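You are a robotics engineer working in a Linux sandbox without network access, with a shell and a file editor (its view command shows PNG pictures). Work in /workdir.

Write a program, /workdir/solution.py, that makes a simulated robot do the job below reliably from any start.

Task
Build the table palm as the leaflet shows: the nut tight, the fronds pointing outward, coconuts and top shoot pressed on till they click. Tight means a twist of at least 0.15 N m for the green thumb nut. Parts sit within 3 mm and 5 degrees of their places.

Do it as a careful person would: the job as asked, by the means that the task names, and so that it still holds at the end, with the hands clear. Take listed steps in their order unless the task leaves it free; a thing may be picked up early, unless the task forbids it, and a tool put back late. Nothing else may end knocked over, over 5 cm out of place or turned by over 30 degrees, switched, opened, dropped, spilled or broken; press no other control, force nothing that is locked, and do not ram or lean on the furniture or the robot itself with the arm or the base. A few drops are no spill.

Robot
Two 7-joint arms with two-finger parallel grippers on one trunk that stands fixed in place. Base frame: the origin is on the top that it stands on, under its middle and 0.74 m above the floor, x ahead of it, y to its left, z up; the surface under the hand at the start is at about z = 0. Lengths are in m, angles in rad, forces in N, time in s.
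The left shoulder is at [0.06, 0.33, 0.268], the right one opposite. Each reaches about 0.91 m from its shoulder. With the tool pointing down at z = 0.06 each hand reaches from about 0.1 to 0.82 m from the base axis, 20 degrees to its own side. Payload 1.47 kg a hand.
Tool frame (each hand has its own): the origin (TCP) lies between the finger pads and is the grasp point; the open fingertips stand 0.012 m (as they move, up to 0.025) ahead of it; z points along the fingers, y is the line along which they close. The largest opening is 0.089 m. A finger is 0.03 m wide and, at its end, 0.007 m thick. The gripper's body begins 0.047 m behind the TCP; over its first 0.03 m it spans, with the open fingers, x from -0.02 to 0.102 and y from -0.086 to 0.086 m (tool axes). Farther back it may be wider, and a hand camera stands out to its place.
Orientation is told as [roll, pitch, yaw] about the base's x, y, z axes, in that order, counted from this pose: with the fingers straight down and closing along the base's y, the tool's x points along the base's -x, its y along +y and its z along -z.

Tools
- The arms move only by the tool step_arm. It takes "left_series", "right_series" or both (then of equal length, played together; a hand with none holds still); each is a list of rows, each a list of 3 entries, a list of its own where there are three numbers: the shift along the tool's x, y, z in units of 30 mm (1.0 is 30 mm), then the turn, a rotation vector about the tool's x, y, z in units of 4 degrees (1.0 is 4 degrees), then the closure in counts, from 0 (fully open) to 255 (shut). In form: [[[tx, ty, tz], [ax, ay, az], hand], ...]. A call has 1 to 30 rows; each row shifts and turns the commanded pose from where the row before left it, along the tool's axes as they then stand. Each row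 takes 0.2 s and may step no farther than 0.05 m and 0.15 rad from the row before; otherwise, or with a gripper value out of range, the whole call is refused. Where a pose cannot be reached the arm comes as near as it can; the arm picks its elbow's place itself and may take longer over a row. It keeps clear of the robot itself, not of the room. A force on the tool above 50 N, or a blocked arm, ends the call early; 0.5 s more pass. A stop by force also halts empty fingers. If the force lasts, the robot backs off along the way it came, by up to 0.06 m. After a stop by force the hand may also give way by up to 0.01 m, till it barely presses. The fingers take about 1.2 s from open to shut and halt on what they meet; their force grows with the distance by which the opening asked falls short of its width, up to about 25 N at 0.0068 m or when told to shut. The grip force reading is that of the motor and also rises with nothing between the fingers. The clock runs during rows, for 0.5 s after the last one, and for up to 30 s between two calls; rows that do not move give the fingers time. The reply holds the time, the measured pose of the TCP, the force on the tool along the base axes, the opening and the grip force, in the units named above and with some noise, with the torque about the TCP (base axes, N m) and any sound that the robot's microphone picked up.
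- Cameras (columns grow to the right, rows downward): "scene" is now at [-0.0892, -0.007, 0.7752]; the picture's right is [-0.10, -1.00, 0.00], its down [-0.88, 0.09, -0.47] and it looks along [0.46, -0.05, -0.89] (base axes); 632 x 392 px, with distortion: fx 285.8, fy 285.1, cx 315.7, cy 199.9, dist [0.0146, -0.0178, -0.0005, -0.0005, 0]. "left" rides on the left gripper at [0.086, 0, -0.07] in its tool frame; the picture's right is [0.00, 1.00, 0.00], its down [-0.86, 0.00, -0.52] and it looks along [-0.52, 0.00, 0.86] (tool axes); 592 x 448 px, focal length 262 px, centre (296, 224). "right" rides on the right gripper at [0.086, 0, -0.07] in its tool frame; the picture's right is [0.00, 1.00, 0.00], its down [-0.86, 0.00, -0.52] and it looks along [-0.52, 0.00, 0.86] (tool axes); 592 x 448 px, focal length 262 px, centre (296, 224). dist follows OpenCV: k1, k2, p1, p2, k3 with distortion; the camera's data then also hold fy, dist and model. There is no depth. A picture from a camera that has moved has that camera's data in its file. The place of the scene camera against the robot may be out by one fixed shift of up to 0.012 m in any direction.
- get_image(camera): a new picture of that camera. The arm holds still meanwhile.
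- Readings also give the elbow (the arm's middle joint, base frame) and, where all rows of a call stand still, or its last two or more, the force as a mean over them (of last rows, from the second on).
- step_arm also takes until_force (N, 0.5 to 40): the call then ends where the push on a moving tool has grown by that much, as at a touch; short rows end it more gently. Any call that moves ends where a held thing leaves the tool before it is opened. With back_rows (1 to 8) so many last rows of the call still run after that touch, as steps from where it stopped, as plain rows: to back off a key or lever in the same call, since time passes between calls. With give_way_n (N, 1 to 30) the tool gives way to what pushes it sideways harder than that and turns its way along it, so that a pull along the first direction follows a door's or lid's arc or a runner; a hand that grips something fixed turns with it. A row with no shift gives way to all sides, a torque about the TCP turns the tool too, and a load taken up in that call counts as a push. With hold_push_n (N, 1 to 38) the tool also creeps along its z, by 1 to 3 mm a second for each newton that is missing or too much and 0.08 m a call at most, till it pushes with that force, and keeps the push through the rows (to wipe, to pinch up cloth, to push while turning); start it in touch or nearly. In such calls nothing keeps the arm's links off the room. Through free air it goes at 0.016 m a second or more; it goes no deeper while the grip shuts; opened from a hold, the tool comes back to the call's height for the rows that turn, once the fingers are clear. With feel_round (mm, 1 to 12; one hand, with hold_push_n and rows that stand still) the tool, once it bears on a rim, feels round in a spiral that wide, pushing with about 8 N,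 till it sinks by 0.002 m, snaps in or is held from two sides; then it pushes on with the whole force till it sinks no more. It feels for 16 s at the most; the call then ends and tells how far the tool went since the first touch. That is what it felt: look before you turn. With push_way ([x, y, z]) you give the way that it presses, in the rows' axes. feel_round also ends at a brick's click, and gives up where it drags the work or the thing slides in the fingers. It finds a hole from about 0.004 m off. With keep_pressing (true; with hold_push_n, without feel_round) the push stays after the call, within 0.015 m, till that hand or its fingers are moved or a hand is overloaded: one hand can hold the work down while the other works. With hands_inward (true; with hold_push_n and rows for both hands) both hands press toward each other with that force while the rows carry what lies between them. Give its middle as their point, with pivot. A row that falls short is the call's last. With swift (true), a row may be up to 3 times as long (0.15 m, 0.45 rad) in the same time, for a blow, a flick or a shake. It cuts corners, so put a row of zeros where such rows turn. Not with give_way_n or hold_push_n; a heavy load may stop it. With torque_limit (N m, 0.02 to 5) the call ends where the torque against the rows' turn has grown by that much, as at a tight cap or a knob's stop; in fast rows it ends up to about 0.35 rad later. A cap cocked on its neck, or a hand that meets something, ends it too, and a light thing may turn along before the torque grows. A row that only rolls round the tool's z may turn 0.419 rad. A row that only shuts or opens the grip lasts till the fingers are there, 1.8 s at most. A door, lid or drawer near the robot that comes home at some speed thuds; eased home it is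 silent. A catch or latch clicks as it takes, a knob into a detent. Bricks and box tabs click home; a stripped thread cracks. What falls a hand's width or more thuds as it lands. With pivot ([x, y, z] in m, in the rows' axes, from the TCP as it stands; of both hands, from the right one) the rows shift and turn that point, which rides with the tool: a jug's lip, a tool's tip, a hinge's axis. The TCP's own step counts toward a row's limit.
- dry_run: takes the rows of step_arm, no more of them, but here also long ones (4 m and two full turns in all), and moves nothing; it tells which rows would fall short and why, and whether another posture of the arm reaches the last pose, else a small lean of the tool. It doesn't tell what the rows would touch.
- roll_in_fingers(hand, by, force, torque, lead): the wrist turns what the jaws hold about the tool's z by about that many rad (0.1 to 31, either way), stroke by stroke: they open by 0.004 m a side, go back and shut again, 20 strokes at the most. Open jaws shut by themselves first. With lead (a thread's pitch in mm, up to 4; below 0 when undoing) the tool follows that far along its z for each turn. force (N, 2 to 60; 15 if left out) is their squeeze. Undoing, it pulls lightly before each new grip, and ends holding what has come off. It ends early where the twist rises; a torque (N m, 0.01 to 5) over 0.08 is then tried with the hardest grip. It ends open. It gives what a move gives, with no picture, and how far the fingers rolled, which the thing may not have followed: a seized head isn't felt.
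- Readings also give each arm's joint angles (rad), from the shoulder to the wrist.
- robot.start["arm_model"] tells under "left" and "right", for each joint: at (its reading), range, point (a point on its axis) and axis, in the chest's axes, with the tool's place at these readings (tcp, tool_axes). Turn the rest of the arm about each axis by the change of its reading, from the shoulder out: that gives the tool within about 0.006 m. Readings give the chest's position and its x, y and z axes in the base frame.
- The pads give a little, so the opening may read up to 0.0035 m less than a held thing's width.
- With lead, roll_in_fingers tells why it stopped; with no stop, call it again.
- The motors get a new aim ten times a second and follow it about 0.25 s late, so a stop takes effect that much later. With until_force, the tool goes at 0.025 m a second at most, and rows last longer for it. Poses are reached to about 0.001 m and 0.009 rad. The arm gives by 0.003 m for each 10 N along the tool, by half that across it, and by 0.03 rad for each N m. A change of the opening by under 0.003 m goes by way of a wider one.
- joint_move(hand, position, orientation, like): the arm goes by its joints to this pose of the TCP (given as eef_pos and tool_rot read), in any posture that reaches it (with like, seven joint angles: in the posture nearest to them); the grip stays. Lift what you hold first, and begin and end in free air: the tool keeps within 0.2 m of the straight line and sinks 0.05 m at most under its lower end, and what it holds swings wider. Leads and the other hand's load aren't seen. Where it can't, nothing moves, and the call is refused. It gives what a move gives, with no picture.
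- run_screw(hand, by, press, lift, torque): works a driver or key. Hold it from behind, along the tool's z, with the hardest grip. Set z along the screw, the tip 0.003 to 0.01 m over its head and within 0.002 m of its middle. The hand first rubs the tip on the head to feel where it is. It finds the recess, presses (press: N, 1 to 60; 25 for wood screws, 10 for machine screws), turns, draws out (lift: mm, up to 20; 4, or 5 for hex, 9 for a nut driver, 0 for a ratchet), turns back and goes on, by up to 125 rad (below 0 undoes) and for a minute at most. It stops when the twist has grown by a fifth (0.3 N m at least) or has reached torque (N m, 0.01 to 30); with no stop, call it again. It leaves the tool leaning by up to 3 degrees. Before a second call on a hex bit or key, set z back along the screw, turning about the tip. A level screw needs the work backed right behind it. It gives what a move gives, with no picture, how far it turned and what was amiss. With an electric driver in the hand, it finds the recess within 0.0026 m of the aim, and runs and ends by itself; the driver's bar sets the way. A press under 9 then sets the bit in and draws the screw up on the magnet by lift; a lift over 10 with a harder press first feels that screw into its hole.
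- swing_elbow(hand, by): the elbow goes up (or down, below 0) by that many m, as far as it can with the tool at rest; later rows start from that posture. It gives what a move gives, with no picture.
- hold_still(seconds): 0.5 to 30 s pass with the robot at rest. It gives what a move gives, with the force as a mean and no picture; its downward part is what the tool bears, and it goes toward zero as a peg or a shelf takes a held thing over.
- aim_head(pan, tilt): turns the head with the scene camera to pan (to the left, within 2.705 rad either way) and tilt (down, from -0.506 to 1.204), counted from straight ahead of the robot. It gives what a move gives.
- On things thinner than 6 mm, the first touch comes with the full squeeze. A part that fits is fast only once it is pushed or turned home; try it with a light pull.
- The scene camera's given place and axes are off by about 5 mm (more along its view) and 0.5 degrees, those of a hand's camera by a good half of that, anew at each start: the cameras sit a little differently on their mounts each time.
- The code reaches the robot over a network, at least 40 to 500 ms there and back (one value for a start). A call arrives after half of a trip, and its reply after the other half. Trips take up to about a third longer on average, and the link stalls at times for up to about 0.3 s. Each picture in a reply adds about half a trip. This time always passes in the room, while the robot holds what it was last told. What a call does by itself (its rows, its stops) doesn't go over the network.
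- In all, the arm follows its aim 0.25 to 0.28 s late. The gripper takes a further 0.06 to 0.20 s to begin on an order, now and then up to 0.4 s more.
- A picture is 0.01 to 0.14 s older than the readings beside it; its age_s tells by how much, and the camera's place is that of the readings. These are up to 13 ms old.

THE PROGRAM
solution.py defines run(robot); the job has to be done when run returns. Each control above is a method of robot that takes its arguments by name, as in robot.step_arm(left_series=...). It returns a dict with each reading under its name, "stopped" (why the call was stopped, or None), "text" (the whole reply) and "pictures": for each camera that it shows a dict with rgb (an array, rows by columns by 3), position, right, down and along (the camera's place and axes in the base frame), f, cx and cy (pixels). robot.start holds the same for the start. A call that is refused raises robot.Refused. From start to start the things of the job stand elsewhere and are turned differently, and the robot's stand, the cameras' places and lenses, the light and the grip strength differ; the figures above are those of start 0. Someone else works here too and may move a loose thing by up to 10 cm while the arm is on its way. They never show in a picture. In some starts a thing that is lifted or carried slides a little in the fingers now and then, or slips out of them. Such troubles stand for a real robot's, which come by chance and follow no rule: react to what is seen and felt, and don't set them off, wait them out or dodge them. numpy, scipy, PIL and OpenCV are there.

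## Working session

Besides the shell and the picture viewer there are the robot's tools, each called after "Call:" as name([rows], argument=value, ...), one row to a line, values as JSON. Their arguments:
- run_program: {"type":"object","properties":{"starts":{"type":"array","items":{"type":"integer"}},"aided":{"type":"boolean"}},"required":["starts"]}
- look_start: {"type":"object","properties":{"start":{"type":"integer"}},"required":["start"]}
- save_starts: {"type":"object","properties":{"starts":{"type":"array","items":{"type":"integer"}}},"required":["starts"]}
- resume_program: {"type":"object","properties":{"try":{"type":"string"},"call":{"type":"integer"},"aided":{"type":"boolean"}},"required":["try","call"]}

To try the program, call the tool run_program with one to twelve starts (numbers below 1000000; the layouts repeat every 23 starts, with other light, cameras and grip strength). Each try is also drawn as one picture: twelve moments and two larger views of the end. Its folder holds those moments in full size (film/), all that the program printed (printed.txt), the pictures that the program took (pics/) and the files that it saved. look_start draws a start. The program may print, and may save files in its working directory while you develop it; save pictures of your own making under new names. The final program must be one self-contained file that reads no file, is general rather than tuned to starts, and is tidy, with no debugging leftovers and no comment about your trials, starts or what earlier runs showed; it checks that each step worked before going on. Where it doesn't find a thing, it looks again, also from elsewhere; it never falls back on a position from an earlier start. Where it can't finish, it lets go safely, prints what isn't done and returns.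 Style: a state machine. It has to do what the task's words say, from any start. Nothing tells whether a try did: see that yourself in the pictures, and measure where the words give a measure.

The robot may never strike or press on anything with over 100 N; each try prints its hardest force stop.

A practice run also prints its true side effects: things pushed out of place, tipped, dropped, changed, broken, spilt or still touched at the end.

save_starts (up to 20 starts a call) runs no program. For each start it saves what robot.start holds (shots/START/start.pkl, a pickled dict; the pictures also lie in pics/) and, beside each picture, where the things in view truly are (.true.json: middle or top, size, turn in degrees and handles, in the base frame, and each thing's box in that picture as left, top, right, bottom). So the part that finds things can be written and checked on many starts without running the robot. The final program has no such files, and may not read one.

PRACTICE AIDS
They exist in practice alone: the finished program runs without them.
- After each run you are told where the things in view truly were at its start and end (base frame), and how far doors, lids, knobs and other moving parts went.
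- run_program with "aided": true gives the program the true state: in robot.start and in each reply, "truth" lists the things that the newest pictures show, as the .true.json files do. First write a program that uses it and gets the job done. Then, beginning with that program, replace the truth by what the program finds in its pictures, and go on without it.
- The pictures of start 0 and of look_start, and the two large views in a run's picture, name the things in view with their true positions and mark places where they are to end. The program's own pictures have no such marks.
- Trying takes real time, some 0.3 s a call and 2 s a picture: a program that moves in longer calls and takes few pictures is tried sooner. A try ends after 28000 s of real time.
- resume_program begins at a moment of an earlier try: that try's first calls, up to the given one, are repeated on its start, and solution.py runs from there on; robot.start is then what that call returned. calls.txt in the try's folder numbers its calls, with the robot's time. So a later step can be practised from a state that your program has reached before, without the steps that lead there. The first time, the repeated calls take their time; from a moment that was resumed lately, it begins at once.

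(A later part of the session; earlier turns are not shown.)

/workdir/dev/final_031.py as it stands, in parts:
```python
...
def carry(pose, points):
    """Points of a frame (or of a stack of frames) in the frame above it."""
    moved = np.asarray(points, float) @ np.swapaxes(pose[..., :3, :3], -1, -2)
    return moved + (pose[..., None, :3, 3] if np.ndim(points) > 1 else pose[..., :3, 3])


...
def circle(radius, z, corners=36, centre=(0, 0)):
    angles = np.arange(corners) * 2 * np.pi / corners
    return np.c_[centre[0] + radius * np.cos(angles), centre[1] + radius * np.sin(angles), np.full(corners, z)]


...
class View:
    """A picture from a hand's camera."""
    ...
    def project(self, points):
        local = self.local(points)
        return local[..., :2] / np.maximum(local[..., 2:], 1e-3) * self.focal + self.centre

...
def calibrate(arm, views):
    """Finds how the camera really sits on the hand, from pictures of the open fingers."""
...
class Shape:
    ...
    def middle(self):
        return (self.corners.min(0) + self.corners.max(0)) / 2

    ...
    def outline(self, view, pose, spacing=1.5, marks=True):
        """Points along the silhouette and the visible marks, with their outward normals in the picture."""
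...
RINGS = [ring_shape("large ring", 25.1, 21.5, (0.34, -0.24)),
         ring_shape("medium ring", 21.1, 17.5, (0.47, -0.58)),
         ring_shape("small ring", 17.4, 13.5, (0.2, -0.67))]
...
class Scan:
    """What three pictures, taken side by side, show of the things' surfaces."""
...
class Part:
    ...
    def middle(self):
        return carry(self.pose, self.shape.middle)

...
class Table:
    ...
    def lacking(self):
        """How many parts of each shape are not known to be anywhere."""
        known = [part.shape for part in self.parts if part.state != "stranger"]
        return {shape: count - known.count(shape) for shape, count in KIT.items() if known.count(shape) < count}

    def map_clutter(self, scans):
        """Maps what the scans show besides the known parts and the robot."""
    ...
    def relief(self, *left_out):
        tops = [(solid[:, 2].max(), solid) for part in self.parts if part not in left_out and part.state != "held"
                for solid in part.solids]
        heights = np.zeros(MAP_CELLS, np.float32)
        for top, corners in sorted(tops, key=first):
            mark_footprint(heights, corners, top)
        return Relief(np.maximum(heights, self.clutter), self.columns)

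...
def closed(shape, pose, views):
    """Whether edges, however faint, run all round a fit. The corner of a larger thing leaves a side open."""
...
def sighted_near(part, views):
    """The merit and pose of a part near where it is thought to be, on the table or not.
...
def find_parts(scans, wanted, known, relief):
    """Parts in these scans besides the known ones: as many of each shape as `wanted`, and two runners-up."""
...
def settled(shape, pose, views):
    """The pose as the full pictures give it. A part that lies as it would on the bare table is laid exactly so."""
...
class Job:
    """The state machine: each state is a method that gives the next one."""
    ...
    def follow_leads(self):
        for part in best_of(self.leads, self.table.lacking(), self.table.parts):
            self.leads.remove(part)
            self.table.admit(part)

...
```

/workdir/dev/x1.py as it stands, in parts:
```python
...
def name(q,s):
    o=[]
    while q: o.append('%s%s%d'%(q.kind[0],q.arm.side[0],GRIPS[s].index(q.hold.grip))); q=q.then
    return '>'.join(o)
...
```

View /tmp/m231.png

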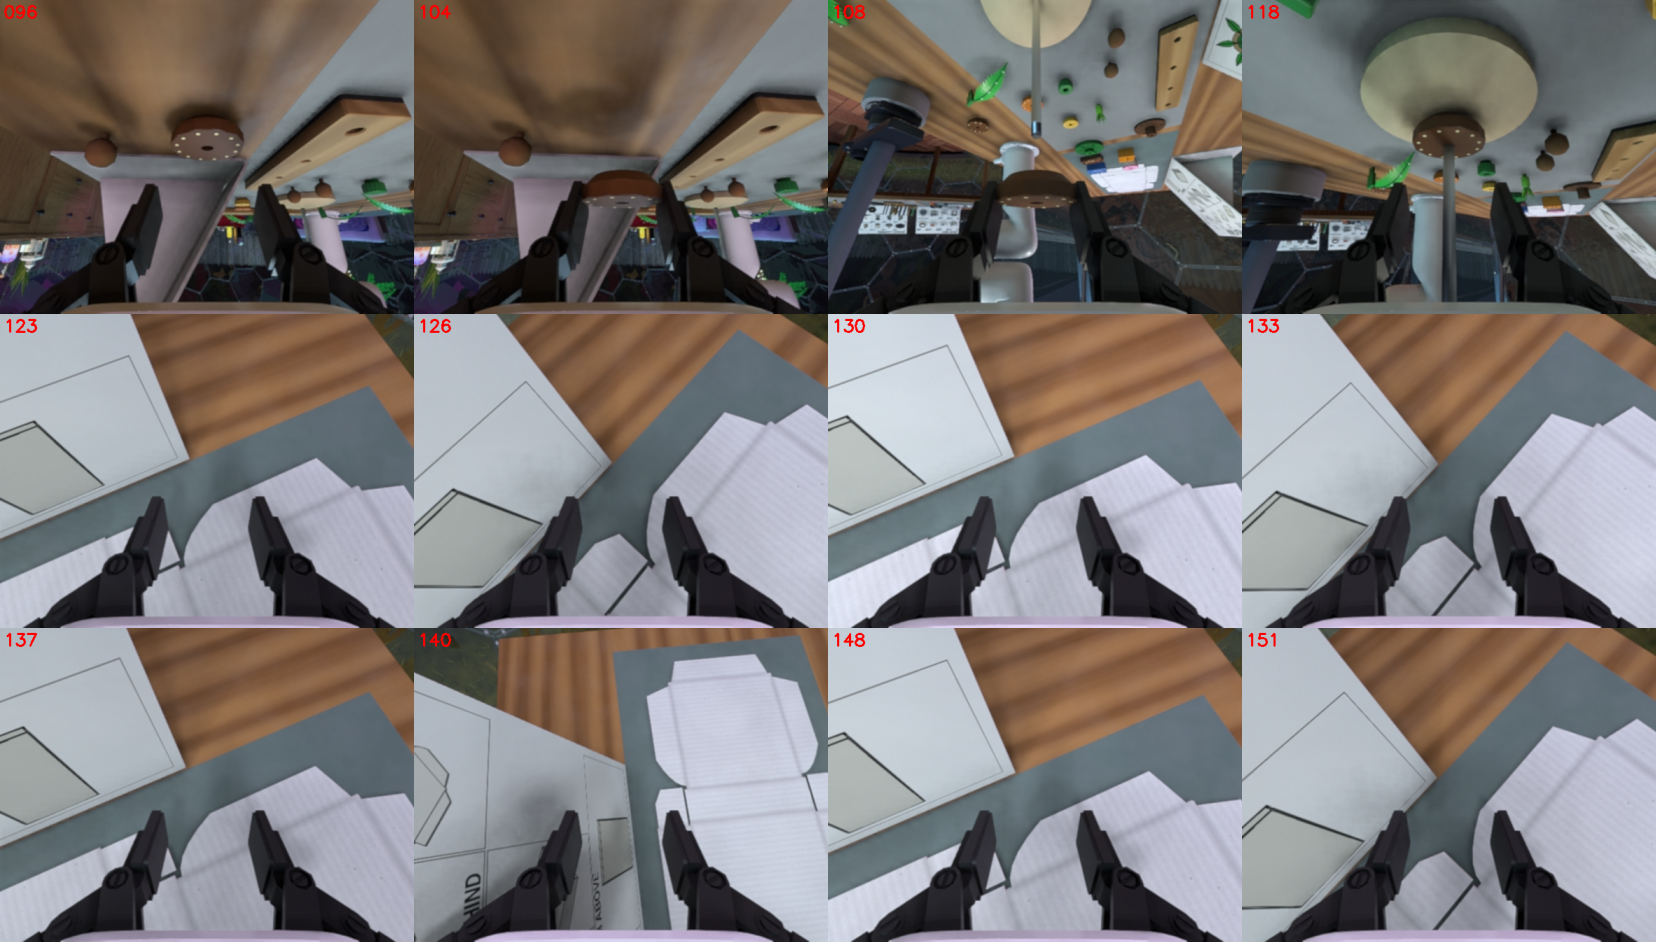

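```bash
cd /workdir; cat dev/src/i_find.py; sed -n 1,110p dev/src/c_view.py
```

```text
# ---------------------------------------------------------------- finding the parts

LIKELY, SURE = 0.25, 0.58
LYING = np.array([0.004, 0.004, 0.0012, 0.012, 0.012, 0.15])
ON_TABLE = np.array([0.003, 0.003, 1e-6, 1e-6, 1e-6, 0.1])
PROPPED = np.array([0.005, 0.005, 0.004, 0.2, 0.2, 0.15])


def leeway(shape):
    return PROPPED if shape is FROND else LYING


def merit(shape, pose, views):
    """How well the better of these pictures bear a pose out; the others may have something in the way."""
    maps = [evidence(shape, pose, view.coarse(pose[:3, 3]), 4) for view in views]
    scores = sorted((scores[3:6, 3:6].max() - 0.7 * np.quantile(scores, 0.3) for scores in maps), reverse=True)
    return float(np.mean(scores[:max(2, (2 * len(scores) + 2) // 3)]))


def closed(shape, pose, views):
    """Whether edges, however faint, run all round a fit. The corner of a larger thing leaves a side open."""
    on_edges = []
    for view in (view.coarse(pose[:3, 3]) for view in views):
        points, normals, _ = shape.outline(view, pose, marks=False)
        pixels = view.project(carry(pose, points))
        shown = view.shows(pixels)
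        on_edges.append(edges_at(view, pixels[shown], normals[shown], 1).max((1, 2)) > 50)
    return np.concatenate(on_edges).mean() > 0.86


def best_shift(shape, pose, view, radius):
    """The pose shifted level, by up to about `radius`, to where a picture bears it out best; and how well."""
    middle = carry(pose, shape.middle)
    view = view.coarse(middle)
    reach = int(np.clip(radius * view.focal / norm(view.eye - middle), 3, 40))
    scores = evidence(shape, pose, view, reach, 60)
    offset = np.array(np.unravel_index(scores.argmax(), scores.shape)[::-1]) - reach
    return scores.max(), shift(*view.on_level(view.project(middle) + offset, middle[2]) - middle) @ pose


def search(shape, place, views, radius, sides, level=0.0):
    """The merit and pose of the best fit that lies on one of these sides within `radius` of a place.

    The first picture guides the search."""
    guesses, ground = [], shift(*place[:2], level)
    for lies in (shape.lies[side] for side in sides):
        guesses += sorted((best_shift(shape, ground @ lie, views[0], radius) for lie in lies), key=first)[-2:]
    least = max(0.28, 0.8 * max(map(first, guesses), default=0))
    coarse = [view.coarse(ground[:3, 3]) for view in views]
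    poses = [refine(shape, pose, coarse, leeway(shape), (3, 2, 1.5))
             for score, pose in sorted(guesses, key=first)[-5:] if score > least]
    return max([(merit(shape, pose, views), pose) for pose in poses], key=first, default=(-np.inf, None))


def sighted_near(part, views):
    """The merit and pose of a part near where it is thought to be, on the table or not.

    Jagged edges can hold a fit fast in the wrong place, so it is also tried from a little aside."""
    shape, coarse = part.shape, [view.coarse(part.middle) for view in views]
    pose = refine(shape, part.pose, views, PROPPED)
    fits = [(merit(shape, pose, views) - 0.05, pose)]
    for side in range(len(shape.lies)):
        score, pose = search(shape, part.middle, views, 0.015, [side])
        fits.append((score - 0.03 * (side > 0) - 0.06 * (side >= len(shape.rests)), pose))
    score, pose = max(fits, key=first)
    score = merit(shape, pose, views)
    for _ in range(3):
        fits = [refine(shape, shift(*way) @ pose, coarse, PROPPED, (4, 3, 2, 1.5))
                for way in 5 * MM * np.r_[np.eye(3), -np.eye(3)]]
        best = max(((merit(shape, fit, views), fit) for fit in fits), key=first)
        if best[0] < score + 0.04:
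            break
        score, pose = best
    return score, pose


def likely_places(shape, scans):
    """Places where the scans saw something low of the shape's colour, the clearest first."""
    seen = np.zeros(MAP_CELLS, np.float32)
    for scan in scans:
        low = (scan.points[:, 2] > scan.level + 0.007) & (scan.points[:, 2] < 0.06)
        own = np.zeros(MAP_CELLS, np.float32)
        np.maximum.at(own, cells(scan.points[low]), shape.likeness(hue(scan.colours[low])))
        seen += own
    width = 0.009 if shape in (FROND, BASE) else max(0.4 * shape.radius, 0.006)
    seen = np.sqrt(seen)
    if shape is BASE:
        distance = np.hypot(*np.mgrid[-18:19, -18:19]) * CELL
        rim, inside = np.abs(distance - 0.062) < 0.006, distance < 0.046
        seen = cv2.filter2D(seen, -1, rim / rim.sum() - inside / inside.sum())
    seen = cv2.GaussianBlur(seen, (0, 0), 1 if shape is BASE else width / CELL)
    peaks = np.argwhere((seen == widened(seen, 2 * width)) & (seen > 0.16))
    return [MAP_CORNER + (peak + 0.5) * CELL for peak in sorted(peaks, key=lambda peak: -seen[tuple(peak)])]


def clearest_views(views, place, radius, relief, count=5):
    """The pictures that show all of a place, near and with nothing in the way."""
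    target = np.r_[place[:2], 0.015]
    views = [view for view in views if view.local(target)[2] > 0.05
             and view.shows(view.project(circle(radius, 0.015, 8, place))).all()]
    if not views:
        return []
    eyes = np.array([view.eye for view in views])
    costs = norm(eyes - target) + 0.1 * angle_between(eyes - target, (0, 0, 1))
    costs += 1.0 * ~relief.open_sight(eyes, target + (0, 0, 0.02), radius)
    chosen = []
    while len(chosen) < count and costs.min() < 1.0:
        best = costs.argmin()
        chosen.append(views[best])
        costs += 0.1 * (norm(eyes - eyes[best]) < 0.1)
        costs[best] = np.inf
    return chosen


def overlap(one, other):
    """Whether two parts would take up the same room."""
    if norm(one.middle[:2] - other.middle[:2]) > one.shape.radius + other.shape.radius:
        return False
    masks = one.footprint, other.footprint
    return (masks[0] & masks[1]).sum() > 0.4 * min(mask.sum() for mask in masks)


def hemmed_in(part, relief):
    """How much of the table round a part is covered: what looks like a part on or in another thing is none."""
    own = np.uint8(part.footprint)
    round_it = widened(own, 0.02) > widened(own, 0.008)
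    return np.mean(np.maximum(relief.heights, relief.columns)[round_it] > 0.009) if round_it.any() else 1.0


def find_parts(scans, wanted, known, relief):
    """Parts in these scans besides the known ones: as many of each shape as `wanted`, and two runners-up."""
    views, fits, found = [view for scan in scans for view in scan.views], [], []
    for upright in (True, False):
        for shape in wanted:
            sides = [0] if upright else range(1, len(shape.rests))
            for place in likely_places(shape, scans)[:12 if shape is BASE else 200]:
                sure = [part for part in found if part.score > SURE]
                if sum(part.shape is shape for part in sure) == wanted[shape] and not upright:
                    break
                if any(norm(part.middle[:2] - place) < part.shape.radius and part.footprint[cells(place)]
                       for part in known + sure):
                    continue
                clearest = clearest_views(views, place, min(shape.radius, 0.065), relief)
                radius = {BASE: 0.012, FROND: 0.026}.get(shape, 0.01 + 0.55 * shape.radius)
                score, pose = search(shape, place, clearest, radius, sides) if clearest else (0, None)
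                if score > LIKELY:
                    fits.append(Part(shape, grounded(shape, pose), score=score))
                    fits[-1].score -= 0.3 * max(hemmed_in(fits[-1], relief) - 0.15, 0)
                    found = best_of(fits, wanted, known)
    find_parts.fits = fits  #D
    return found + best_of(fits, dict.fromkeys(wanted, 2), known + found)


def grounded(shape, pose):
    """The pose, set on the table if it is nearly there."""
    lowest = carry(pose, shape.corners)[:, 2].min()
    return shift(z=-lowest) @ pose if lowest < 2 * MM else pose


def best_of(fits, wanted, known):
    """The best fits that leave each other room, no more of a shape than wanted."""
    chosen = []
    for part in sorted(fits, key=lambda fit: -fit.score):
        lacking = wanted.get(part.shape, 0) - sum(other.shape is part.shape for other in chosen)
        if lacking > 0 and not any(overlap(part, other) for other in known + chosen):
            chosen.append(part)
    return chosen


def settled(shape, pose, views):
    """The pose as the full pictures give it. A part that lies as it would on the bare table is laid exactly so."""
    pose = refine(shape, pose, views, np.maximum(leeway(shape), [0, 0, 0.003, 0.05, 0.05, 0]), (3, 2, 1.5))
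    if (shape is not FROND and abs(pose[2, 2]) > np.cos(6 * DEG)
            and abs(carry(pose, shape.corners)[:, 2].min()) < 3.5 * MM):
        lie = shape.resting(UPRIGHT if pose[2, 2] > 0 else UPSIDE_DOWN)
        pose = shift(*carry(pose, shape.middle)[:2]) @ turn(z=heading(pose[:, 0]) - heading(lie[:, 0])) @ lie
        pose = refine(shape, pose, views, ON_TABLE, (2, 1.5))
    sunk = max(-carry(pose, shape.corners)[:, 2].min(), 0) * (shape is not FROND)
    return shift(z=sunk / 2) @ pose

# ---------------------------------------------------------------- pictures

LENS = shift(0.086, 0, -0.07) @ turn(y=-31.14 * DEG) @ turn(z=90 * DEG)


def camera_frame(picture):
    axes = np.array([picture["right"], picture["down"], picture["along"]], float).T
    return frame(picture["position"], Rotation.from_matrix(axes).as_matrix())


def hue(colours):
    """Red and blue against green, on a log scale: a colour without its brightness."""
    logs = np.log(np.maximum(colours, 0) + 4)
    return logs[..., [0, 2]] - logs[..., 1:2]


def sample(image, pixels):
    pixels = np.asarray(pixels, np.float32)
    flat = pixels.reshape(-1, 2)
    padded = np.pad(flat, ((0, 256 - len(flat) % 256), (0, 0))).reshape(-1, 256, 2)
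    values = cv2.remap(image, padded, None, cv2.INTER_LINEAR).reshape((-1,) + image.shape[2:])
    return values[:len(flat)].reshape(pixels.shape[:-1] + image.shape[2:])


class View:
    """A picture from a hand's camera."""

    def __init__(self, picture, arm):
        self.arm, self.gap = arm, arm.gap
        self.rgb = np.ascontiguousarray(picture["rgb"])
        self.size = np.array(self.rgb.shape[1::-1])
        self.focal = picture["f"]
        self.centre = np.array([picture["cx"], picture["cy"]]) - 0.5
        self.told = camera_frame(picture)
        self.tool = self.told @ inverse(LENS)
        self.liked = None, None

    @cached_property
    def halved(self):
        half = object.__new__(View)
        half.arm, half.gap, half.told, half.tool, half.liked = self.arm, self.gap, self.told, self.tool, (None, None)
        half.size, half.focal, half.centre = self.size // 2, self.focal / 2, (self.centre - 0.5) / 2
        half.rgb = cv2.resize(self.rgb, tuple(half.size), interpolation=cv2.INTER_AREA)
        half.free = cv2.erode(self.free, np.ones((2, 2)))[1::2, 1::2]
        return half

    def without(self, solids):
        """The same picture, with these solids left out like the hand."""
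        other, covered = copy.copy(self), np.zeros_like(self.free)
        for solid in solids:
            if self.local(solid)[:, 2].min() > 0.01:
                self.paint(covered, solid, 1)
        other.__dict__.pop("halved", None)
        other.free = self.free * (1 - cv2.dilate(covered, np.ones((7, 7))))
        return other

    def coarse(self, place):
        """The picture at a size that gives about a millimetre a pixel at this place."""
        return self.halved if norm(self.eye - place) < 0.21 else self

    @cached_property
    def colour(self):
        return cv2.GaussianBlur(self.rgb.astype(np.float32), (0, 0), 0.6)

    @cached_property
    def free(self):
        """The pixels that the hand does not hide."""
        free = np.zeros(self.rgb.shape[:2], np.uint8)
        free[3:-3, 3:-3] = 1
        for solid in hand_solids(self.gap)[:5]:
            self.paint(free, carry(self.tool, solid), 0)
        return cv2.erode(free, np.ones((3, 3)))

    @cached_property
    def edges(self):
        """How clear an edge (0 to 255) lies at each pixel, across each of eight directions."""
        across, down = (cv2.Sobel(self.colour, -1, *order, scale=1 / 8) for order in ((1, 0), (0, 1)))
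        xx, xy, yy = (cv2.transform(product, np.ones((1, 3))) for product in (across ** 2, across * down, down ** 2))
        total = np.sqrt(xx + yy)
        directions = np.arange(8) * np.pi / 8
        along = [np.cos(a) ** 2 * xx + np.sin(2 * a) * xy + np.sin(a) ** 2 * yy for a in directions]
        slopes = [np.maximum(total * (np.maximum(square, 0) / (xx + yy + 1e-6)) ** 2 - 1, 0) for square in along]
        return np.array([255 * slope / (slope + 4) for slope in slopes], np.uint8)

    @cached_property
    def sparkle(self):
        """How much whiter each pixel is than those round it."""
        pale = self.rgb.min(2).astype(np.float32)
        return cv2.GaussianBlur(pale, (0, 0), 1.2) - cv2.GaussianBlur(pale, (0, 0), 2.4)

    @cached_property
    def white_spots(self):
        """Pixel positions of small bright dots."""
        pale, peak = self.rgb.min(2).astype(np.float32), self.sparkle
        rows, columns = np.nonzero((peak == cv2.dilate(peak, np.ones((3, 3)))) & (peak > 3) & (self.free > 0))
        spots = []
        for index, (dy, dx) in ((columns, (0, 1)), (rows, (1, 0))):
            before, here, after = (peak[rows + k * dy, columns + k * dx] for k in (-1, 0, 1))
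            spots.append(index + (after - before) / (2 * (2 * here - before - after) + 1e-6))
        spots = np.column_stack(spots)
        if not len(spots):
            return spots
        round_about = sample(pale, spots[:, None] + circle(4.0, 0, 12)[:, :2])
        centre = sample(pale, spots)
        return spots[np.sort(round_about)[:, -2] < centre - 0.5 * (centre - np.median(round_about, 1))]

    def likeness(self, shape):
        if self.liked[0] is not shape:
            self.liked = shape, np.uint8(255 * np.sqrt(shape.likeness(hue(self.colour))))
```

```bash
cd /workdir; sed -n 330,600p dev/src/m_job.py; cat dev/src/e_fit.py | sed -n 1,207p
```

```text
        return {"mount": self.bring, "put down": self.put_down, "hand over": self.hand_over}[self.step.kind]

    def look_at_hold(self):
        if not self.hold.agrees_with(self.arm.gap):
            raise Setback("the part has left the fingers")
        view = self.arm.look()
        watch_hold(self.part.shape, self.hold, view)
        self.part.pose = self.arm.pose @ inverse(self.hold.pose)
        if self.hold.astray:
            raise Setback("the part has swung in the fingers")
        return view

    def let_go(self, state, pose):
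        """Opens the fingers and draws them up, off the part."""
        arm, width = self.arm, max(self.arm.gap, self.hold.width)
        arm.set_gap(min(width + NARROW, OPEN))
        self.part.state, self.part.pose, self.hold, self.inspected = state, pose, None, False
        arm.move_by(0.012 * way_up(arm.aim), 4 * MM, settle=0)
        arm.move_by(0.028 * way_up(arm.aim), settle=2)

    # ---- changing the hold

    def put_down(self):
        sag = 1.5 * self.part.shape.radius * self.hold.astray
        self.travel(self.arm, shift(z=0.025 + sag) @ self.step.tool)
        if not self.hold.astray:
            self.look_at_hold()
        if self.arm.close_in(shift(z=2 * MM) @ self.step.tool, 3):
            self.arm.move_by(-5 * MM * UP, 1 * MM, until_force=2)
        if self.height() > 22 * MM + sag:
            self.table.clutter[footprint(carry(self.step.pose, self.part.shape.corners))] = self.height()
            self.arm.move_by(0.02 * UP)
            raise Setback("something is in the way")
        self.let_go("loose", self.step.pose)
        self.part.failures.append(self.step)
        return self.choose

    def lower(self):
        """With no plan for the held part: sets it down as it hangs, on a free place if the arm gets to one."""
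        arm = self.arm
        leaning = arm.polar(arm.aim)[4:]
        spots = [arm.polar(shift(*spot, 0.12)) for spot in Planner(self.table, self.part).free_spots()]
        goals = [arm.from_polar(*spot[:3], twist, *leaning) for spot in spots for twist in (0, -2, 2)]
        goals = np.array([arm.aim] + goals)
        costs = np.r_[HOPELESS, self.table.judge(arm, shift(z=-0.06) @ goals[1:], arm.gap, self.table.relief())]
        if costs.argmin():
            with contextlib.suppress(Setback):
                self.travel(arm, goals[costs.argmin()])
        arm.move_by(-arm.aim[2, 3] * UP, 5 * MM, until_force=3)
        self.let_go("loose", arm.pose @ inverse(self.hold.pose))
        return self.choose

    def hand_over(self):
        part, step, giver, taker = self.part, self.step, self.arm, self.step.arm
        self.travel(giver, step.pose @ self.hold.pose)
        self.look_at_hold()
        giver.close_in(step.pose @ self.hold.pose)
        taker.set_gap(step.hold.opening)
        in_the_way = [carry(giver.pose, solid) for solid in hand_solids(giver.gap)]
        try:
            self.travel(taker, step.tool @ shift(z=-FAR_OFF))
            views = [taker.look().without(in_the_way)]
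            if spoilt(taker.glide(step.tool @ shift(z=-STAND_OFF), 0.01, settle=2, until_force=5)):
                raise Setback("the hands can't meet")
            views.append(taker.look().without(in_the_way))
            expected = giver.pose @ inverse(self.hold.pose)
            step.pose = refine(part.shape, expected, views, (0.002,) * 3 + (0.04,) * 3, WIDE_REACH)
            dev_show("meet", views, Part(part.shape, step.pose)); log("meet %.2f" % merit(part.shape, step.pose, views), (difference(step.pose, expected) * np.repeat([1000, 1 / DEG], 3)).round(1))  #D
            self.grasp(step)
        except Setback:
            if norm(taker.aim[:3, 3] - step.tool[:3, 3]) < 0.7 * FAR_OFF:
                taker.glide(step.tool @ shift(z=-FAR_OFF))
            raise
        giver.set_gap(min(self.hold.width + WIDE, OPEN))
        self.arm, self.hold = taker, step.hold
        giver.move_by(-STAND_OFF * giver.aim[:3, 2])
        giver.move_by((STAND_OFF - FAR_OFF) * giver.aim[:3, 2], 0.03)
        self.use(taker)
        self.look_at_hold()
        return self.proceed

    # ---- building a part in

    def height(self):
        """How far the held part is over the place that it goes to."""
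        return (self.arm.pose @ inverse(self.hold.pose))[2, 3] - self.step.pose[2, 3]

    def sink_to(self, height, step, force, **options):
        reply = self.arm.move_by((height - self.height()) * UP, step, until_force=force, **options)
        log("  sunk", (difference(self.arm.pose @ inverse(self.hold.pose), self.step.pose) * 1000).round(1))  #D
        if not self.hold.agrees_with(self.arm.gap):
            raise Setback("the part has left the fingers")
        return reply

    def clicked(self):
        sounds = [word for word in self.arm.heard if word in ("snap", "click", "pop")]
        return bool(sounds) and sounds[-1] != "pop"

    def bring(self):
        """Carries the part over its seat."""
        entry = entry_height(self.part.shape, self.step.pose)
        self.travel(self.arm, shift(z=entry + HOVER) @ self.step.tool)
        if self.palm_has_moved(self.look_at_hold().without(self.part.solids)):
            self.fruitless += 1
            return self.proceed
        self.arm.heard = []
        if not self.arm.close_in(shift(z=entry + 4 * MM) @ self.step.tool):
            return self.back_out
        return self.enter

    def palm_has_moved(self, view):
        """Checks that the palm stands as it did, and follows it if it has slid or turned."""
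        top = keystone(self.table)
        pose = disc_sighting(top.shape, top.pose, [view])
        score, change = merit(top.shape, pose, [view]), difference(pose, top.pose)
        log("target %.2f/%.2f" % (score, merit(top.shape, top.pose, [view])), (change * np.repeat([1000, 1 / DEG], 3)).round(1)); dev_show("target", [view], Part(top.shape, pose))  #D
        if 0 < score < PRESENT and self.palm != "measured":
            self.palm, self.step = "lost", None
            raise Setback("the palm is not where it stood")
        slid = norm(change[:2]) > 3 * MM and score > max(merit(top.shape, top.pose, [view]) + 0.2, 0.3)
        unturned = frame(pose[:3, 3], top.pose[:3, :3])
        spun = (self.part.shape in (COCONUT, FROND) and abs(change[5]) > 2 * DEG and
                hole_evidence(top.shape, pose, [view]) > max(hole_evidence(top.shape, unturned, [view]) + 0.12, 0.3))
        if slid or spun:
            motion = move_palm(self.table, pose if slid else frame(top.pose[:3, 3], pose[:3, :3]))
            self.seats = motion @ np.array(self.seats)
        self.palm = "seen"
        return slid or spun

    def enter(self):
        """Gets the part onto the rod or into its hole; while it meets the rim, tries again a little aside."""
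        shape, arm = self.part.shape, self.arm
        entry = entry_height(shape, self.step.pose)
        inside, depth = entry - (2 * MM if shape is NUT else min(5 * MM, entry / 2)), max(entry - 0.012, -3 * MM)
        log("over seat", (difference(arm.pose @ inverse(self.hold.pose), self.step.pose) * 1000).round(1))  #D
        aside, rim = turn(z=heading(arm.aim[:, 1]) - 90 * DEG), -np.inf
        for number, peck in enumerate(PECKS if self.part.failures else PECKS[:7]):
            if number:
                lifted = shift(z=max(rim, entry) + 3 * MM - self.height()) @ arm.aim
                tool = shift(*carry(aside, (*peck, 0))) @ self.step.tool
                arm.play([lifted, lifted, frame([*tool[:2, 3], lifted[2, 3]], tool[:3, :3])], settle=1)
            self.sink_to(depth, 1.5 * MM, 4)
            rim = max(rim, self.height())
            if inside < self.height() and (not number or self.height() < rim - 1 * MM):
                self.sink_to(depth, 1.5 * MM, 9)
            if self.height() <= inside:
                log("entered at peck", number, np.round(np.array(peck) * 1000, 1))  #D
                self.palm = "unsure" if number > 2 else self.palm
                return self.screw if shape is NUT else self.seat
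        self.palm = "unsure"
        return self.back_out

    def seat(self):
        """Slides the part down and pushes it home."""
        shape, felt = self.part.shape, self.clicked()
        for _ in range(3):
            if self.height() > 9 * MM:
                self.sink_to(6 * MM, 5 * MM, 12, settle=0)
        for force in (4, 10, 20) if shape in CLICKING else (4, 10):
            if not felt or self.height() > 1.2 * MM or (shape in CLICKING and not self.clicked()):
                stopped = self.sink_to(-(2 + 0.5 * force) * MM, 1 * MM, force)["stopped"]
                felt = stopped or self.arm.force[2] > 0.7 * force or self.clicked()
        if shape in CLICKING and not self.clicked():
            self.hold.failures += 1
            return self.back_out
        if not felt or self.height() > 3.5 * MM:
            return self.back_out
        self.let_go("built", self.step.pose @ DROOP if shape is FROND else self.step.pose)
        return self.check

    def back_out(self):
        entry = entry_height(self.part.shape, self.step.pose)
        self.arm.move_by((entry + HOVER - self.height()) * UP, 5 * MM)
        raise Setback("the part did not go in")

    def screw(self):
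        """Runs the nut down in strokes with a light grip, then tightens it slowly with the hardest."""
        arm, width = self.arm, self.hold.width
        least, most = twist_range(self.table, arm)
        self.step.kind, turned, resisting = "screw", 0.0, False
        while turned < 80 and self.hold.agrees_with(arm.gap):
            twist = arm.twist
            angle = np.clip(twist - least, 0.3, 1.0 if resisting else 7.0)
            arm.move_by(-(LEAD * angle / (2 * np.pi) + 0.5 * MM) * UP, settle=0)
            reply = arm.roll(angle, 0.04 if resisting else 0.3, torque_limit=1.5 * TIGHT if resisting else 0.1)
            turned += max(twist - arm.twist, 1.0)
            log("  stroke %.2f turned %.1f height %.1f" % (angle, turned, self.height() * 1000))  #D
            if resisting and (reply["stopped"] or abs(reply[arm.side + "_moment"][2]) > 1.2 * TIGHT):
                self.tight = True
                self.let_go("built", self.step.pose)
                return self.check
            resisting = bool(reply["stopped"]) or (turned > 50 and not resisting)
            level = max(arm.pose[2, 3], self.step.tool[2, 3])
            arm.set_gap(width + NARROW)
            start = min(max(arm.twist, least + 1.0), most) if resisting else most
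            arm.roll(arm.twist - start, 0.41, settle=2)
            arm.aim = arm.pose
            arm.close_in(tool_pose((*self.step.pose[:2, 3], level), tool_angles(arm.aim)[0]))
            arm.set_gap(SHUT if resisting else width - 4 * MM)
        raise Setback("the nut does not get tight")

    # ---- checking

    def check(self):
        """Looks whether the part is in its seat. One that should have clicked and didn't is to be set in anew."""
        part, clicked = self.part, self.clicked()
        if not in_place(part, sighting(part, [self.arm.look()])) and not self.verify(part):
            return self.choose
        if part.shape in (COLLAR, NUT):
            self.palm = "unsure"
        if part.shape in CLICKING and not clicked:
            part.state = "loose"
        return self.choose

    def verify(self, part):
        """Takes a good look at a part that should be built in; if it isn't, it is loose again."""
        views = self.pictures(part.middle, part.shape.radius, 3, self.arm)
        pose = sighting(part, views) if views else part.pose
        if in_place(part, pose):
            return True
        if pose is None:
            self.miss(part, part.middle)
        else:
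            part.state, part.pose = "loose", pose
        self.palm, self.tight = "unsure", self.tight and part.shape is not NUT
        return False

    def inspect(self):
        """Looks the fronds and the top shoot over."""
        views = self.pictures(self.table.those("built", NUT)[0].middle + 0.02 * UP, 0.16, 3, self.arm, 110 * DEG)
        for part in self.table.those("built", FROND) + self.table.those("built", SHOOT):
            if views and not in_place(part, sighting(part, views)):
                self.verify(part)
        self.inspected = True
        return self.choose

    # ---- setbacks and the end

    def recover(self):
        """Goes on with the part if it is still held; otherwise looks for it."""
        part, step, self.step = self.part, self.step, None
        if step:
            part.failures.append(step)
        if not self.hold:
            if step and part.score < SURE and [failed.kind for failed in part.failures] == ["take"] * 5:
                part.state = "stranger"
            return self.choose
        arm = self.arm
        arm.play([arm.aim] * 2, settle=0)
        kind, place = step and step.kind, arm.pose[:3, 3]
        if self.hold.agrees_with(arm.gap) and kind != "screw":
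            self.hold.failures += 1
            return self.proceed
        if kind in ("mount", "screw") and norm(place[:2] - step.tool[:2, 3]) < 0.01:
            self.let_go("built", step.pose)
            return self.check
        self.let_go("loose", part.pose)
        self.miss(part, place)
        return self.choose

    def finish(self):
        for arm in self.arms:
            self.table.park(arm)
        return None


def run(robot):
    robot = Recorder(robot)  #D
    Job(robot).run()

# ---------------------------------------------------------------- fitting shapes to pictures

@dataclass(eq=False)
class Shape:
    """A thing made of convex solids, with the rims of its holes (marks) and its white dots (spots).

    It looks the same after a turn of `period` about its z (0: after any). `rests` are the sides it can lie on,
    `leans` those that point down while it leans on something."""
    name: str
    solids: list
    hue: tuple = (0, 0)
    marks: list = field(default_factory=list)
    spots: np.ndarray = field(default_factory=lambda: np.zeros((0, 3)))
    period: float = 0.0
    rests: list = field(default_factory=list)
    leans: list = field(default_factory=list)

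    @cached_property
    def corners(self):
        return np.vstack(self.solids)

    @cached_property
    def middle(self):
        return (self.corners.min(0) + self.corners.max(0)) / 2

    @cached_property
    def radius(self):
        return norm(self.corners - self.middle).max()

    @cached_property
    def faces(self):
        return [np.unique(ConvexHull(solid).equations.round(7), axis=0) for solid in self.solids]

    def resting(self, down):
        """The pose in which it lies on the table with `down` downward and its middle over the origin."""
        pose = frame(axes=Rotation.align_vectors([(0, 0, -1)], [down])[0].as_matrix())
        level = RACK_FLOOR * (down is IN_RACK) - carry(pose, self.corners)[:, 2].min()
        return shift(*-carry(pose, self.middle)[:2], level) @ pose

    @cached_property
    def lies(self):
        """For each of its rests and leans, the poses that look different, a few degrees apart."""
        poses = []
        for down in self.rests + self.leans:
            period = self.period if abs(down[2]) == 1 and not any(down[:2]) else 360 * DEG
            step = min(0.0032 / self.radius + 3 * DEG, 20 * DEG)
            yaws = np.linspace(0, period, int(period / step) + 1, endpoint=False)
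            poses.append([turn(z=yaw) @ self.resting(down) for yaw in yaws])
        return poses

    def likeness(self, hues):
        """How much each of these hues is like the thing's own, from 0 to 1."""
        own = np.array(self.hue, np.float32)
        strength = norm(own)
        along, across = hues @ own / strength, hues @ np.float32([own[1], -own[0]]) / strength
        askew = across / (0.07 + 0.22 * np.maximum(along, 0.5 * strength))
        return np.exp(-0.5 * askew ** 2) * np.interp((along + 0.08) / strength, [0.35, 0.65, 2.0, 3.0], [0, 1, 1, 0])

    def hides(self, points, eye):
        """Which points (in the shape's frame) the shape itself hides from the eye."""
        hidden = np.zeros(len(points), bool)
        for faces in self.faces:
            closing = (points - eye) @ faces[:, :3].T
            share = -(faces[:, :3] @ eye + faces[:, 3] + 0.3 * MM) / np.where(closing == 0, 1e-12, closing)
            enter = np.where(closing <= 0, share, -np.inf).max(1)
            leave = np.where(closing > 0, share, np.inf).min(1)
            hidden |= (enter < leave) & (enter < 1) & (leave > 0)
        return hidden

    def outline(self, view, pose, spacing=1.5, marks=True):
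        """Points along the silhouette and the visible marks, with their outward normals in the picture."""
        loops = [solid[cv2.convexHull(view.project(carry(pose, solid)).astype(np.float32), returnPoints=False)[:, 0]]
                 for solid in self.solids]
        outer = sum(map(len, loops))
        loops += self.marks if marks else []
        starts, ends = np.vstack(loops), np.vstack([np.roll(loop, -1, 0) for loop in loops])
        sides = view.project(carry(pose, ends)) - view.project(carry(pose, starts))
        lengths = np.minimum(norm(sides), 600)
        travelled = np.arange(spacing / 2, lengths.sum() - 1e-6, spacing)
        side = np.searchsorted(np.cumsum(lengths), travelled)
        share = 1 - (np.cumsum(lengths)[side] - travelled) / lengths[side]
        points = starts[side] + (ends - starts)[side] * share[:, None]
        normals = unit(sides[side] @ [[0, -1], [1, 0]])
        is_outer = side < outer
        keep = np.ones(len(points), bool)
        if len(self.solids) > 1 and len(points):
            covered = np.zeros(view.rgb.shape[:2], np.uint8)
            for solid in self.solids:
                view.paint(covered, carry(pose, solid), 255)
            keep = ~is_outer | (sample(covered, view.project(carry(pose, points)) + 1.6 * normals) < 150)
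        if not is_outer.all():
            keep[~is_outer] = ~self.hides(points[~is_outer], carry(inverse(pose), view.eye))
        return points[keep], normals[keep], is_outer[keep]

    def seen_spots(self, view, pose):
        if not len(self.spots):
            return self.spots
        spots = self.spots[~self.hides(self.spots, carry(inverse(pose), view.eye))]
        return spots[view.shows(view.project(carry(pose, spots)))]


def shifted(view, pixels, reach):
    """Flat indices of these pixels under every shift of up to `reach`."""
    width, height = view.size
    columns, rows = np.rint(pixels).astype(int).T[..., None] + np.arange(-reach, reach + 1)
    return np.clip(rows, 0, height - 1)[:, :, None] * width + np.clip(columns, 0, width - 1)[:, None, :]


def edges_at(view, pixels, normals, reach):
    """How clear an edge (0 to 255) each point of an outline lies on, for each shift by up to `reach` pixels."""
    direction = np.rint(heading(normals) / (np.pi / 8)).astype(int) % 8
    return view.edges.ravel()[shifted(view, pixels, reach) + direction[:, None, None] * view.size.prod()]


def edge_evidence(view, likeness, pixels, normals, reach):
    """For each shift of an outline: how well it lies on edges with the right colour inside."""
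    edges = edges_at(view, pixels, normals, reach)
    inside = 255 if likeness is None else likeness.ravel()[shifted(view, pixels - 1.2 * normals, reach)]
    return (edges.astype(np.uint16) * inside).sum(0, dtype=np.int32) / 255 ** 2 / max(len(pixels), 1)


def evidence(shape, pose, view, reach, count=90):
    """How well the picture bears a pose out (0 to about 1), for each shift by up to `reach` pixels."""
    size = shape.radius * view.focal / max(view.local(carry(pose, shape.middle))[2], 0.03)
    points, normals, outer = shape.outline(view, pose, max(1.5, 6 * size / count))
    pixels = view.project(carry(pose, points))
    if not (outer & view.shows(pixels)).sum() > 0.25 * outer.sum():
        return np.zeros((2 * reach + 1,) * 2)
    outer, inner = outer & view.shows(pixels), ~outer & view.shows(pixels)
    total = edge_evidence(view, view.likeness(shape), pixels[outer], normals[outer], reach)
    if inner.sum() > 3:
        total *= 0.85 + 0.4 * edge_evidence(view, None, pixels[inner], normals[inner], reach)
    spots = shape.seen_spots(view, pose)
    if len(spots):
        brightness = view.sparkle.ravel()[shifted(view, view.project(carry(pose, spots)), reach)]
        total *= 0.9 + 0.4 * np.clip(brightness / 5, 0, 1).mean(0)
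    return total


def nearest_edges(view, pixels, normals, reach):
    """How far along each normal the likeliest edge lies, and how strong it is."""
    steps = np.arange(-reach - 0.75, reach + 0.76, 0.25)
    profiles = sample(view.colour, pixels[:, None] + normals[:, None] * steps[:, None])
    slopes, steps = norm(profiles[:, 4:] - profiles[:, :-4]), steps[2:-2]
    peaks = (slopes[:, 1:-1] >= slopes[:, 2:]) & (slopes[:, 1:-1] >= slopes[:, :-2])
    merit = peaks * np.sqrt(slopes[:, 1:-1]) * np.exp(-0.5 * (steps[1:-1] / reach) ** 2)
    best = merit.argmax(1) + 1
    before, here, after = (slopes[np.arange(len(pixels)), best + k] for k in (-1, 0, 1))
    offsets = steps[best] + 0.25 * np.clip((after - before) / (2 * (2 * here - before - after) + 1e-6), -1, 1)
    return offsets, here * (merit.max(1) > 0)


def matches(shape, pose, view, reach, free=None):
    """Points of the shape, the pixels that they belong at, the directions in which these hold, and weights."""
    free = view.free if free is None else free
    points, normals, _ = shape.outline(view, pose)
    found = [(np.zeros((0, 3)), np.zeros((0, 2)), np.zeros((0, 2)), np.zeros(0))]
    if len(points):
        pixels = view.project(carry(pose, points))
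        offsets, strength = nearest_edges(view, pixels, normals, reach)
        pixels = pixels + normals * offsets[:, None]
        found.append((points, pixels, normals, np.clip((strength - 2) / 10, 0, 1) * (sample(free, pixels) > 0)))
    spots = shape.seen_spots(view, pose)
    if len(spots) and len(view.white_spots):
        distances = norm(view.project(carry(pose, spots))[:, None] - view.white_spots)
        pixels, weights = view.white_spots[distances.argmin(1)], 3.0 * (distances.min(1) < reach + 0.5)
        found += [(spots, pixels, np.tile(axis, (len(spots), 1)), weights) for axis in np.eye(2)]
    return [np.concatenate(column) for column in zip(*found)]


def misfit(view, pose, match):
    points, pixels, normals, weights = match
    return np.sum((view.project(carry(pose, points)) - pixels) * normals, axis=1) * weights


def solve(residuals, start, spread, scale):
    """Robust least squares for changes whose likely sizes are `spread`, going on from `start`."""
    values = np.array(start, float)
    for _ in range(3):
        errors = residuals(values)
        slopes = np.column_stack([(residuals(values + step) - errors) / 1e-5 for step in 1e-5 * np.eye(len(values))])
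        slopes = slopes * spread
        weighted = slopes.T / (1 + (errors / scale) ** 2) / (4 * scale) ** 2
        normal = weighted @ slopes + np.eye(len(values))
        values -= spread * np.linalg.solve(normal, weighted @ errors + values / spread)
    return values


def refine(shape, pose, views, spread, reaches=(5, 3, 2, 1.5), pivot=None, axes=np.eye(3)):
    """The pose near the given one that fits the pictures best; `spread` is its leeway (shift, turn) along `axes`."""
    pivot = shift(*(shape.middle if pivot is None else pivot))
    start, back = pose @ pivot, inverse(pivot)
    change, spread = np.zeros(6), np.asarray(spread, float)

    def changed(values):
        return nudged(start, np.r_[axes @ values[:3], axes @ values[3:]]) @ back

    for reach in reaches:
        found = [matches(shape, changed(change), view, reach) for view in views]

        def residuals(values):
            trial = changed(values)
            return np.concatenate([misfit(view, trial, match) for view, match in zip(views, found)])

        change = solve(residuals, change, spread, reach / 5)
    return changed(change)
```

Call:
save_starts(starts=[231])

```text
shots/231: start.pkl, pics/000_scene.true.json, pics/000_right.true.json, pics/000_left.true.json
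```

```bash
cd /workdir/dev; sed -n 110,185p src/c_view.py; sed -n 1,68p src/f_parts.py | grep -n "RINGS\|hue\|KIT" ; nproc; free -g | head -2
```

```text
            self.liked = shape, np.uint8(255 * np.sqrt(shape.likeness(hue(self.colour))))
        return self.liked[1]

    def shows(self, pixels):
        return sample(self.free, pixels) > 0

    @property
    def pose(self):
        return self.told @ self.arm.mount

    @property
    def eye(self):
        return self.pose[:3, 3]

    def local(self, points):
        pose = self.pose
        return (np.asarray(points) - pose[:3, 3]) @ pose[:3, :3]

    def project(self, points):
        local = self.local(points)
        return local[..., :2] / np.maximum(local[..., 2:], 1e-3) * self.focal + self.centre

    def rays(self, pixels):
        flat = (np.asarray(pixels, float) - self.centre) / self.focal
        return np.concatenate([flat, np.ones(flat.shape[:-1] + (1,))], -1) @ self.pose[:3, :3].T

    def on_level(self, pixels, z):
        rays = self.rays(pixels)
        return self.eye + rays * ((z - self.eye[2]) / np.minimum(rays[..., 2], -1e-3))[..., None]

    def paint(self, image, points, value):
        """Fills the outline of a convex solid."""
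        outline = cv2.convexHull(np.clip(self.project(points) * 16, -1e6, 1e6).astype(np.int32))
        cv2.fillConvexPoly(image, outline, value, shift=4)

    def level_map(self, z):
        """The matrix that takes (x, y, 1) on the level z to pixels."""
        lens = np.array([[self.focal, 0, self.centre[0]], [0, self.focal, self.centre[1]], [0, 0, 1]])
        seen = inverse(self.pose)[:3]
        return lens @ np.c_[seen[:, :2], seen[:, 2] * z + seen[:, 3]]


def surface_points(views):
    """Points on the things in three pictures taken side by side, by sweeping a level through the room."""
    main, others = views[0], views[1:]
    size, above = tuple(main.size), main.eye[2]
    baseline = max(norm(view.eye - main.eye) for view in others)
    levels = [-0.04]
    while levels[-1] < above - 0.11:
        depth = above - levels[-1]
        levels.append(levels[-1] + depth ** 2 / main.focal / baseline * (0.8 + 4 * max(levels[-1], 0) / above))
    levels = np.r_[np.linspace(-0.9, -0.6, 4), levels]
    detail = [view.colour - cv2.GaussianBlur(view.colour, (0, 0), 2.5) for view in views]
    detail = [image * cv2.erode(view.free, np.ones((9, 9)))[..., None] for image, view in zip(detail, views)]
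    costs = np.empty((len(levels), size[1], size[0]), np.float32)
    add_up = np.ones((1, 3), np.float32)
    strength = cv2.blur(cv2.transform(np.abs(detail[0]), add_up), (7, 7))
    for cost, z in zip(costs, levels):
        misfits = []
        for view, image in zip(others, detail[1:]):
            warp = view.level_map(z) @ np.linalg.inv(main.level_map(z))
            moved = cv2.warpPerspective(image, warp, size, flags=cv2.INTER_LINEAR | cv2.WARP_INVERSE_MAP)
            misfits.append(cv2.blur(cv2.transform(cv2.absdiff(moved, detail[0]), add_up), (7, 7)))
        cost[:] = (misfits[0] + misfits[1] + np.maximum(*misfits)) / 3
    best = np.clip(costs.argmin(0), 1, len(levels) - 2)
    before, least, after = (np.take_along_axis(costs, (best + k)[None], 0)[0] for k in (-1, 0, 1))
    fine = best + np.clip((before - after) / (2 * np.maximum(before, after) - 2 * least + 1e-6), -0.5, 0.5)
    for k in range(-2, 3):
        np.put_along_axis(costs, np.clip(best + k, 0, len(levels) - 1)[None], np.inf, 0)
    sure = (least < 0.72 * costs.min(0)) & (least < 0.7 * strength) & (best > 4) & (main.free > 0)
    sure &= np.abs(cv2.medianBlur(fine.astype(np.float32), 5) - fine) < 1
    patches, _ = ndimage.label(sure & (ndimage.maximum_filter(best * sure, 3) - best <= 2))
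    sure = (np.bincount(patches.ravel())[patches] > 40 + 7000 * np.maximum(levels[best], 0) ** 2) & (patches > 0)
    rows, columns = np.nonzero(sure)
    return main.on_level(np.c_[columns, rows], np.interp(fine[sure], np.arange(len(levels)), levels))

47:RINGS = [ring_shape("large ring", 25.1, 21.5, (0.34, -0.24)),
67:KIT = {BASE: 1, RINGS[0]: 2, RINGS[1]: 2, RINGS[2]: 2, COLLAR: 1, COCONUT: 3, CROWN: 1, NUT: 1, FROND: 6, SHOOT: 1}
2
               total        used        free      shared  buff/cache   available
Mem:               3           0           3           0           0           3
```

```bash
cd /workdir/dev; grep -n "def calibrate" -A32 src/*.py | cut -d- -f3- | head -50; cat > y1.py <<'E'
import sys,glob,json,pickle,os,time
import numpy as np, cv2
import importlib.util
spec=importlib.util.spec_from_file_location('S',os.environ.get('SOL','/workdir/dev/final_031.py')); S=importlib.util.module_from_spec(spec); sys.modules['S']=S; spec.loader.exec_module(S)
def load(run,name):
    j=json.load(open(f'/workdir/runs/{run}/pics/{name}.json')); j['rgb']=cv2.imread(f'/workdir/runs/{run}/pics/{name}.png')[...,::-1]; return j
class R: pass
def setup(run):
    rb=R(); rb.start=pickle.load(open('/workdir/shots/231/start.pkl','rb'))
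    J=S.Job(rb)
    names=sorted(os.path.basename(p)[:-4] for p in glob.glob(f'/workdir/runs/{run}/pics/*.png') if 'scene' not in p)
    return J,names
def view(J,run,name,gap):
    arm=J.arms[name.endswith('right')]; arm.readings=dict(arm.readings); arm.readings[arm.side+'_finger_gap']=gap
    return S.View(load(run,name),arm)
def survey(run):
    J,names=setup(run); trios=[]; per={}
    for arm in J.arms:
        own=[n for n in names if n.endswith(arm.side)]
        S.calibrate(arm,[view(J,run,n,0.0885) for n in own[:2]])
        per[arm]=[[view(J,run,n,0.0) for n in own[2+3*k:5+3*k]] for k in range(6)]
    trios=[per[a][k] for k in range(6) for a in J.arms]
    scans=[S.Scan(t) for t in trios]
    J.table.map_clutter(scans)
    J.leads+=S.find_parts(scans,J.table.lacking(),J.table.parts,J.table.relief())
    J.follow_leads(); J.table.map_clutter(scans)
    return J,scans
if __name__=='__main__':
    run='032_start231'; t=time.time(); J,scans=survey(run); print('%.0fs'%(time.time()-t))
    for p in J.table.parts: print('part',p.shape.name,round(p.score,2),(p.middle*1000).round(),round(p.pose[2,2],2))
    for p in J.leads: print('lead',p.shape.name,round(p.score,2),(p.middle*1000).round(),round(p.pose[2,2],2))
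    pickle.dump((J.table.clutter,J.table.top,[(p.shape.name,p.pose,p.score) for p in J.table.parts],[a.mount for a in J.arms]),open('/tmp/s231.pkl','wb'))
    p=[p for p in J.table.parts if p.shape is S.RINGS[0] and p.middle[1]<-0.8]
    for p in p:
        for pair in (('123','126'),('130','133'),('137','140'),('148','151')):
            vs=[view(J,run,n+'_right',0.057) for n in pair]
            sc,pose=S.sighted_near(p,vs); print(pair,round(sc,2),S.closed(p.shape,pose,vs),(S.carry(pose,p.shape.middle)*1000).round(),round(pose[2,2],2))
            p.pose=S.settled(p.shape,pose,vs)
            im=vs[0].rgb[...,::-1].copy()
            pts,_,_=p.shape.outline(vs[0],p.pose)
            for q in vs[0].project(S.carry(p.pose,pts)): cv2.circle(im,tuple(int(x) for x in q),1,(0,0,255),-1)
            cv2.imwrite('/tmp/f%s.png'%pair[0],im)
E
export OMP_NUM_THREADS=1 OPENBLAS_NUM_THREADS=1; timeout 300 python3 y1.py
```

```text
src/d_hand.py:38:def calibrate(arm, views):
    """Finds how the camera really sits on the hand, from pictures of the open fingers."""
    fingers, tip = finger_shape(np.mean([view.gap for view in views])), fingertip(OPEN)
    placed, best = np.eye(4), -1.0
    for depth in np.arange(-20, 21, 2.5) * MM:
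        trial = shift(*(LENS[:3, 2] * depth))
        maps = []
        for view in views:
            points, normals, _ = fingers.outline(view, view.tool @ trial)
            pixels = view.project(carry(view.tool @ trial, points))
            dark = np.uint8(255 * np.clip((110 - view.colour.max(2)) / 40, 0, 1))
            ends = points[:, 2] > tip - np.where(points[:, 0] > 0, 0.012, 0.03)
            maps.append(edge_evidence(view, dark, pixels[ends], normals[ends], 36))
        scores = np.mean(maps, 0)
        if scores.max() > best:
            best, offset = scores.max(), np.unravel_index(scores.argmax(), scores.shape)[::-1]
            distance = views[0].local(carry(views[0].tool @ trial, (0, 0, tip - 0.008)))[2]
            placed = shift(*(LENS[:3, :2] @ (np.array(offset) - 36) * distance / views[0].focal)) @ trial
    start, change = placed @ shift(z=tip), np.zeros(6)
    for reach in (4, 3, 2, 1.5):
        found = []
        for view in views:
            match = matches(fingers, view.tool @ nudged(start, change) @ shift(z=-tip), view, reach,
                            np.ones_like(view.rgb[..., 0]))
            match[3] *= match[0][:, 2] > tip - np.where(match[0][:, 0] > 0, 0.012, 0.03)
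            found.append(match)

        def residuals(values):
            trial = nudged(start, values) @ shift(z=-tip)
            return np.concatenate([misfit(view, view.tool @ trial, match) for view, match in zip(views, found)])

        change = solve(residuals, change, np.array([.005] * 3 + [.002, .002, .002]), reach / 5)
    arm.mount = inverse(LENS) @ inverse(nudged(start, change) @ shift(z=-tip)) @ LENS
38s
part small ring 1.05 [441.  46.   8.] 1.0
part small ring 1.03 [ 263. -243.    8.] 1.0
part medium ring 1.0 [ 221. -138.    8.] 1.0
part medium ring 0.93 [417. 134.   8.] 1.0
part nut 0.75 [ 295. -126.   10.] 1.0
part collar 0.7 [ 426. -369.   15.] 1.0
part frond 0.7 [362. 369.  15.] 0.98
part frond 0.66 [133. 136.  16.] 0.98
part crown 0.66 [ 263. -412.   13.] 1.0
part frond 0.65 [179. -50.  15.] 0.98
part frond 0.65 [393. 295.  15.] 0.98
part large ring 0.6 [  506. -1091.    25.] 0.01
part frond 0.58 [306. 163.  23.] 1.0
part frond 0.58 [572. 332.  15.] 0.98
part large ring 0.54 [ 544. -244.    8.] 1.0
part coconut 0.5 [386. -73.  14.] 1.0
part base 0.46 [318.  20.  94.] 1.0
part coconut 0.45 [ 371. -124.   14.] 1.0
part coconut 0.35 [ 623. -230.   12.] -0.66
part top shoot 0.28 [ 333. -221.   22.] 1.0
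lead large ring 0.5 [  63. -144.    8.] 1.0
lead large ring 0.34 [ 702. -486.   25.] 0.0
lead coconut 0.32 [ 466. -112.   10.] -0.0
lead coconut 0.3 [701. 210.  10.] 0.0
lead medium ring 0.18 [459. 238.   8.] 1.0
('123', '126') 0.37 False [  504. -1095.    25.] -0.08
('130', '133') 0.38 True [  503. -1095.    25.] -0.15
('137', '140') 0.28 False [  502. -1095.    25.] -0.18
('148', '151') 0.38 True [  502. -1095.    26.] -0.19
```

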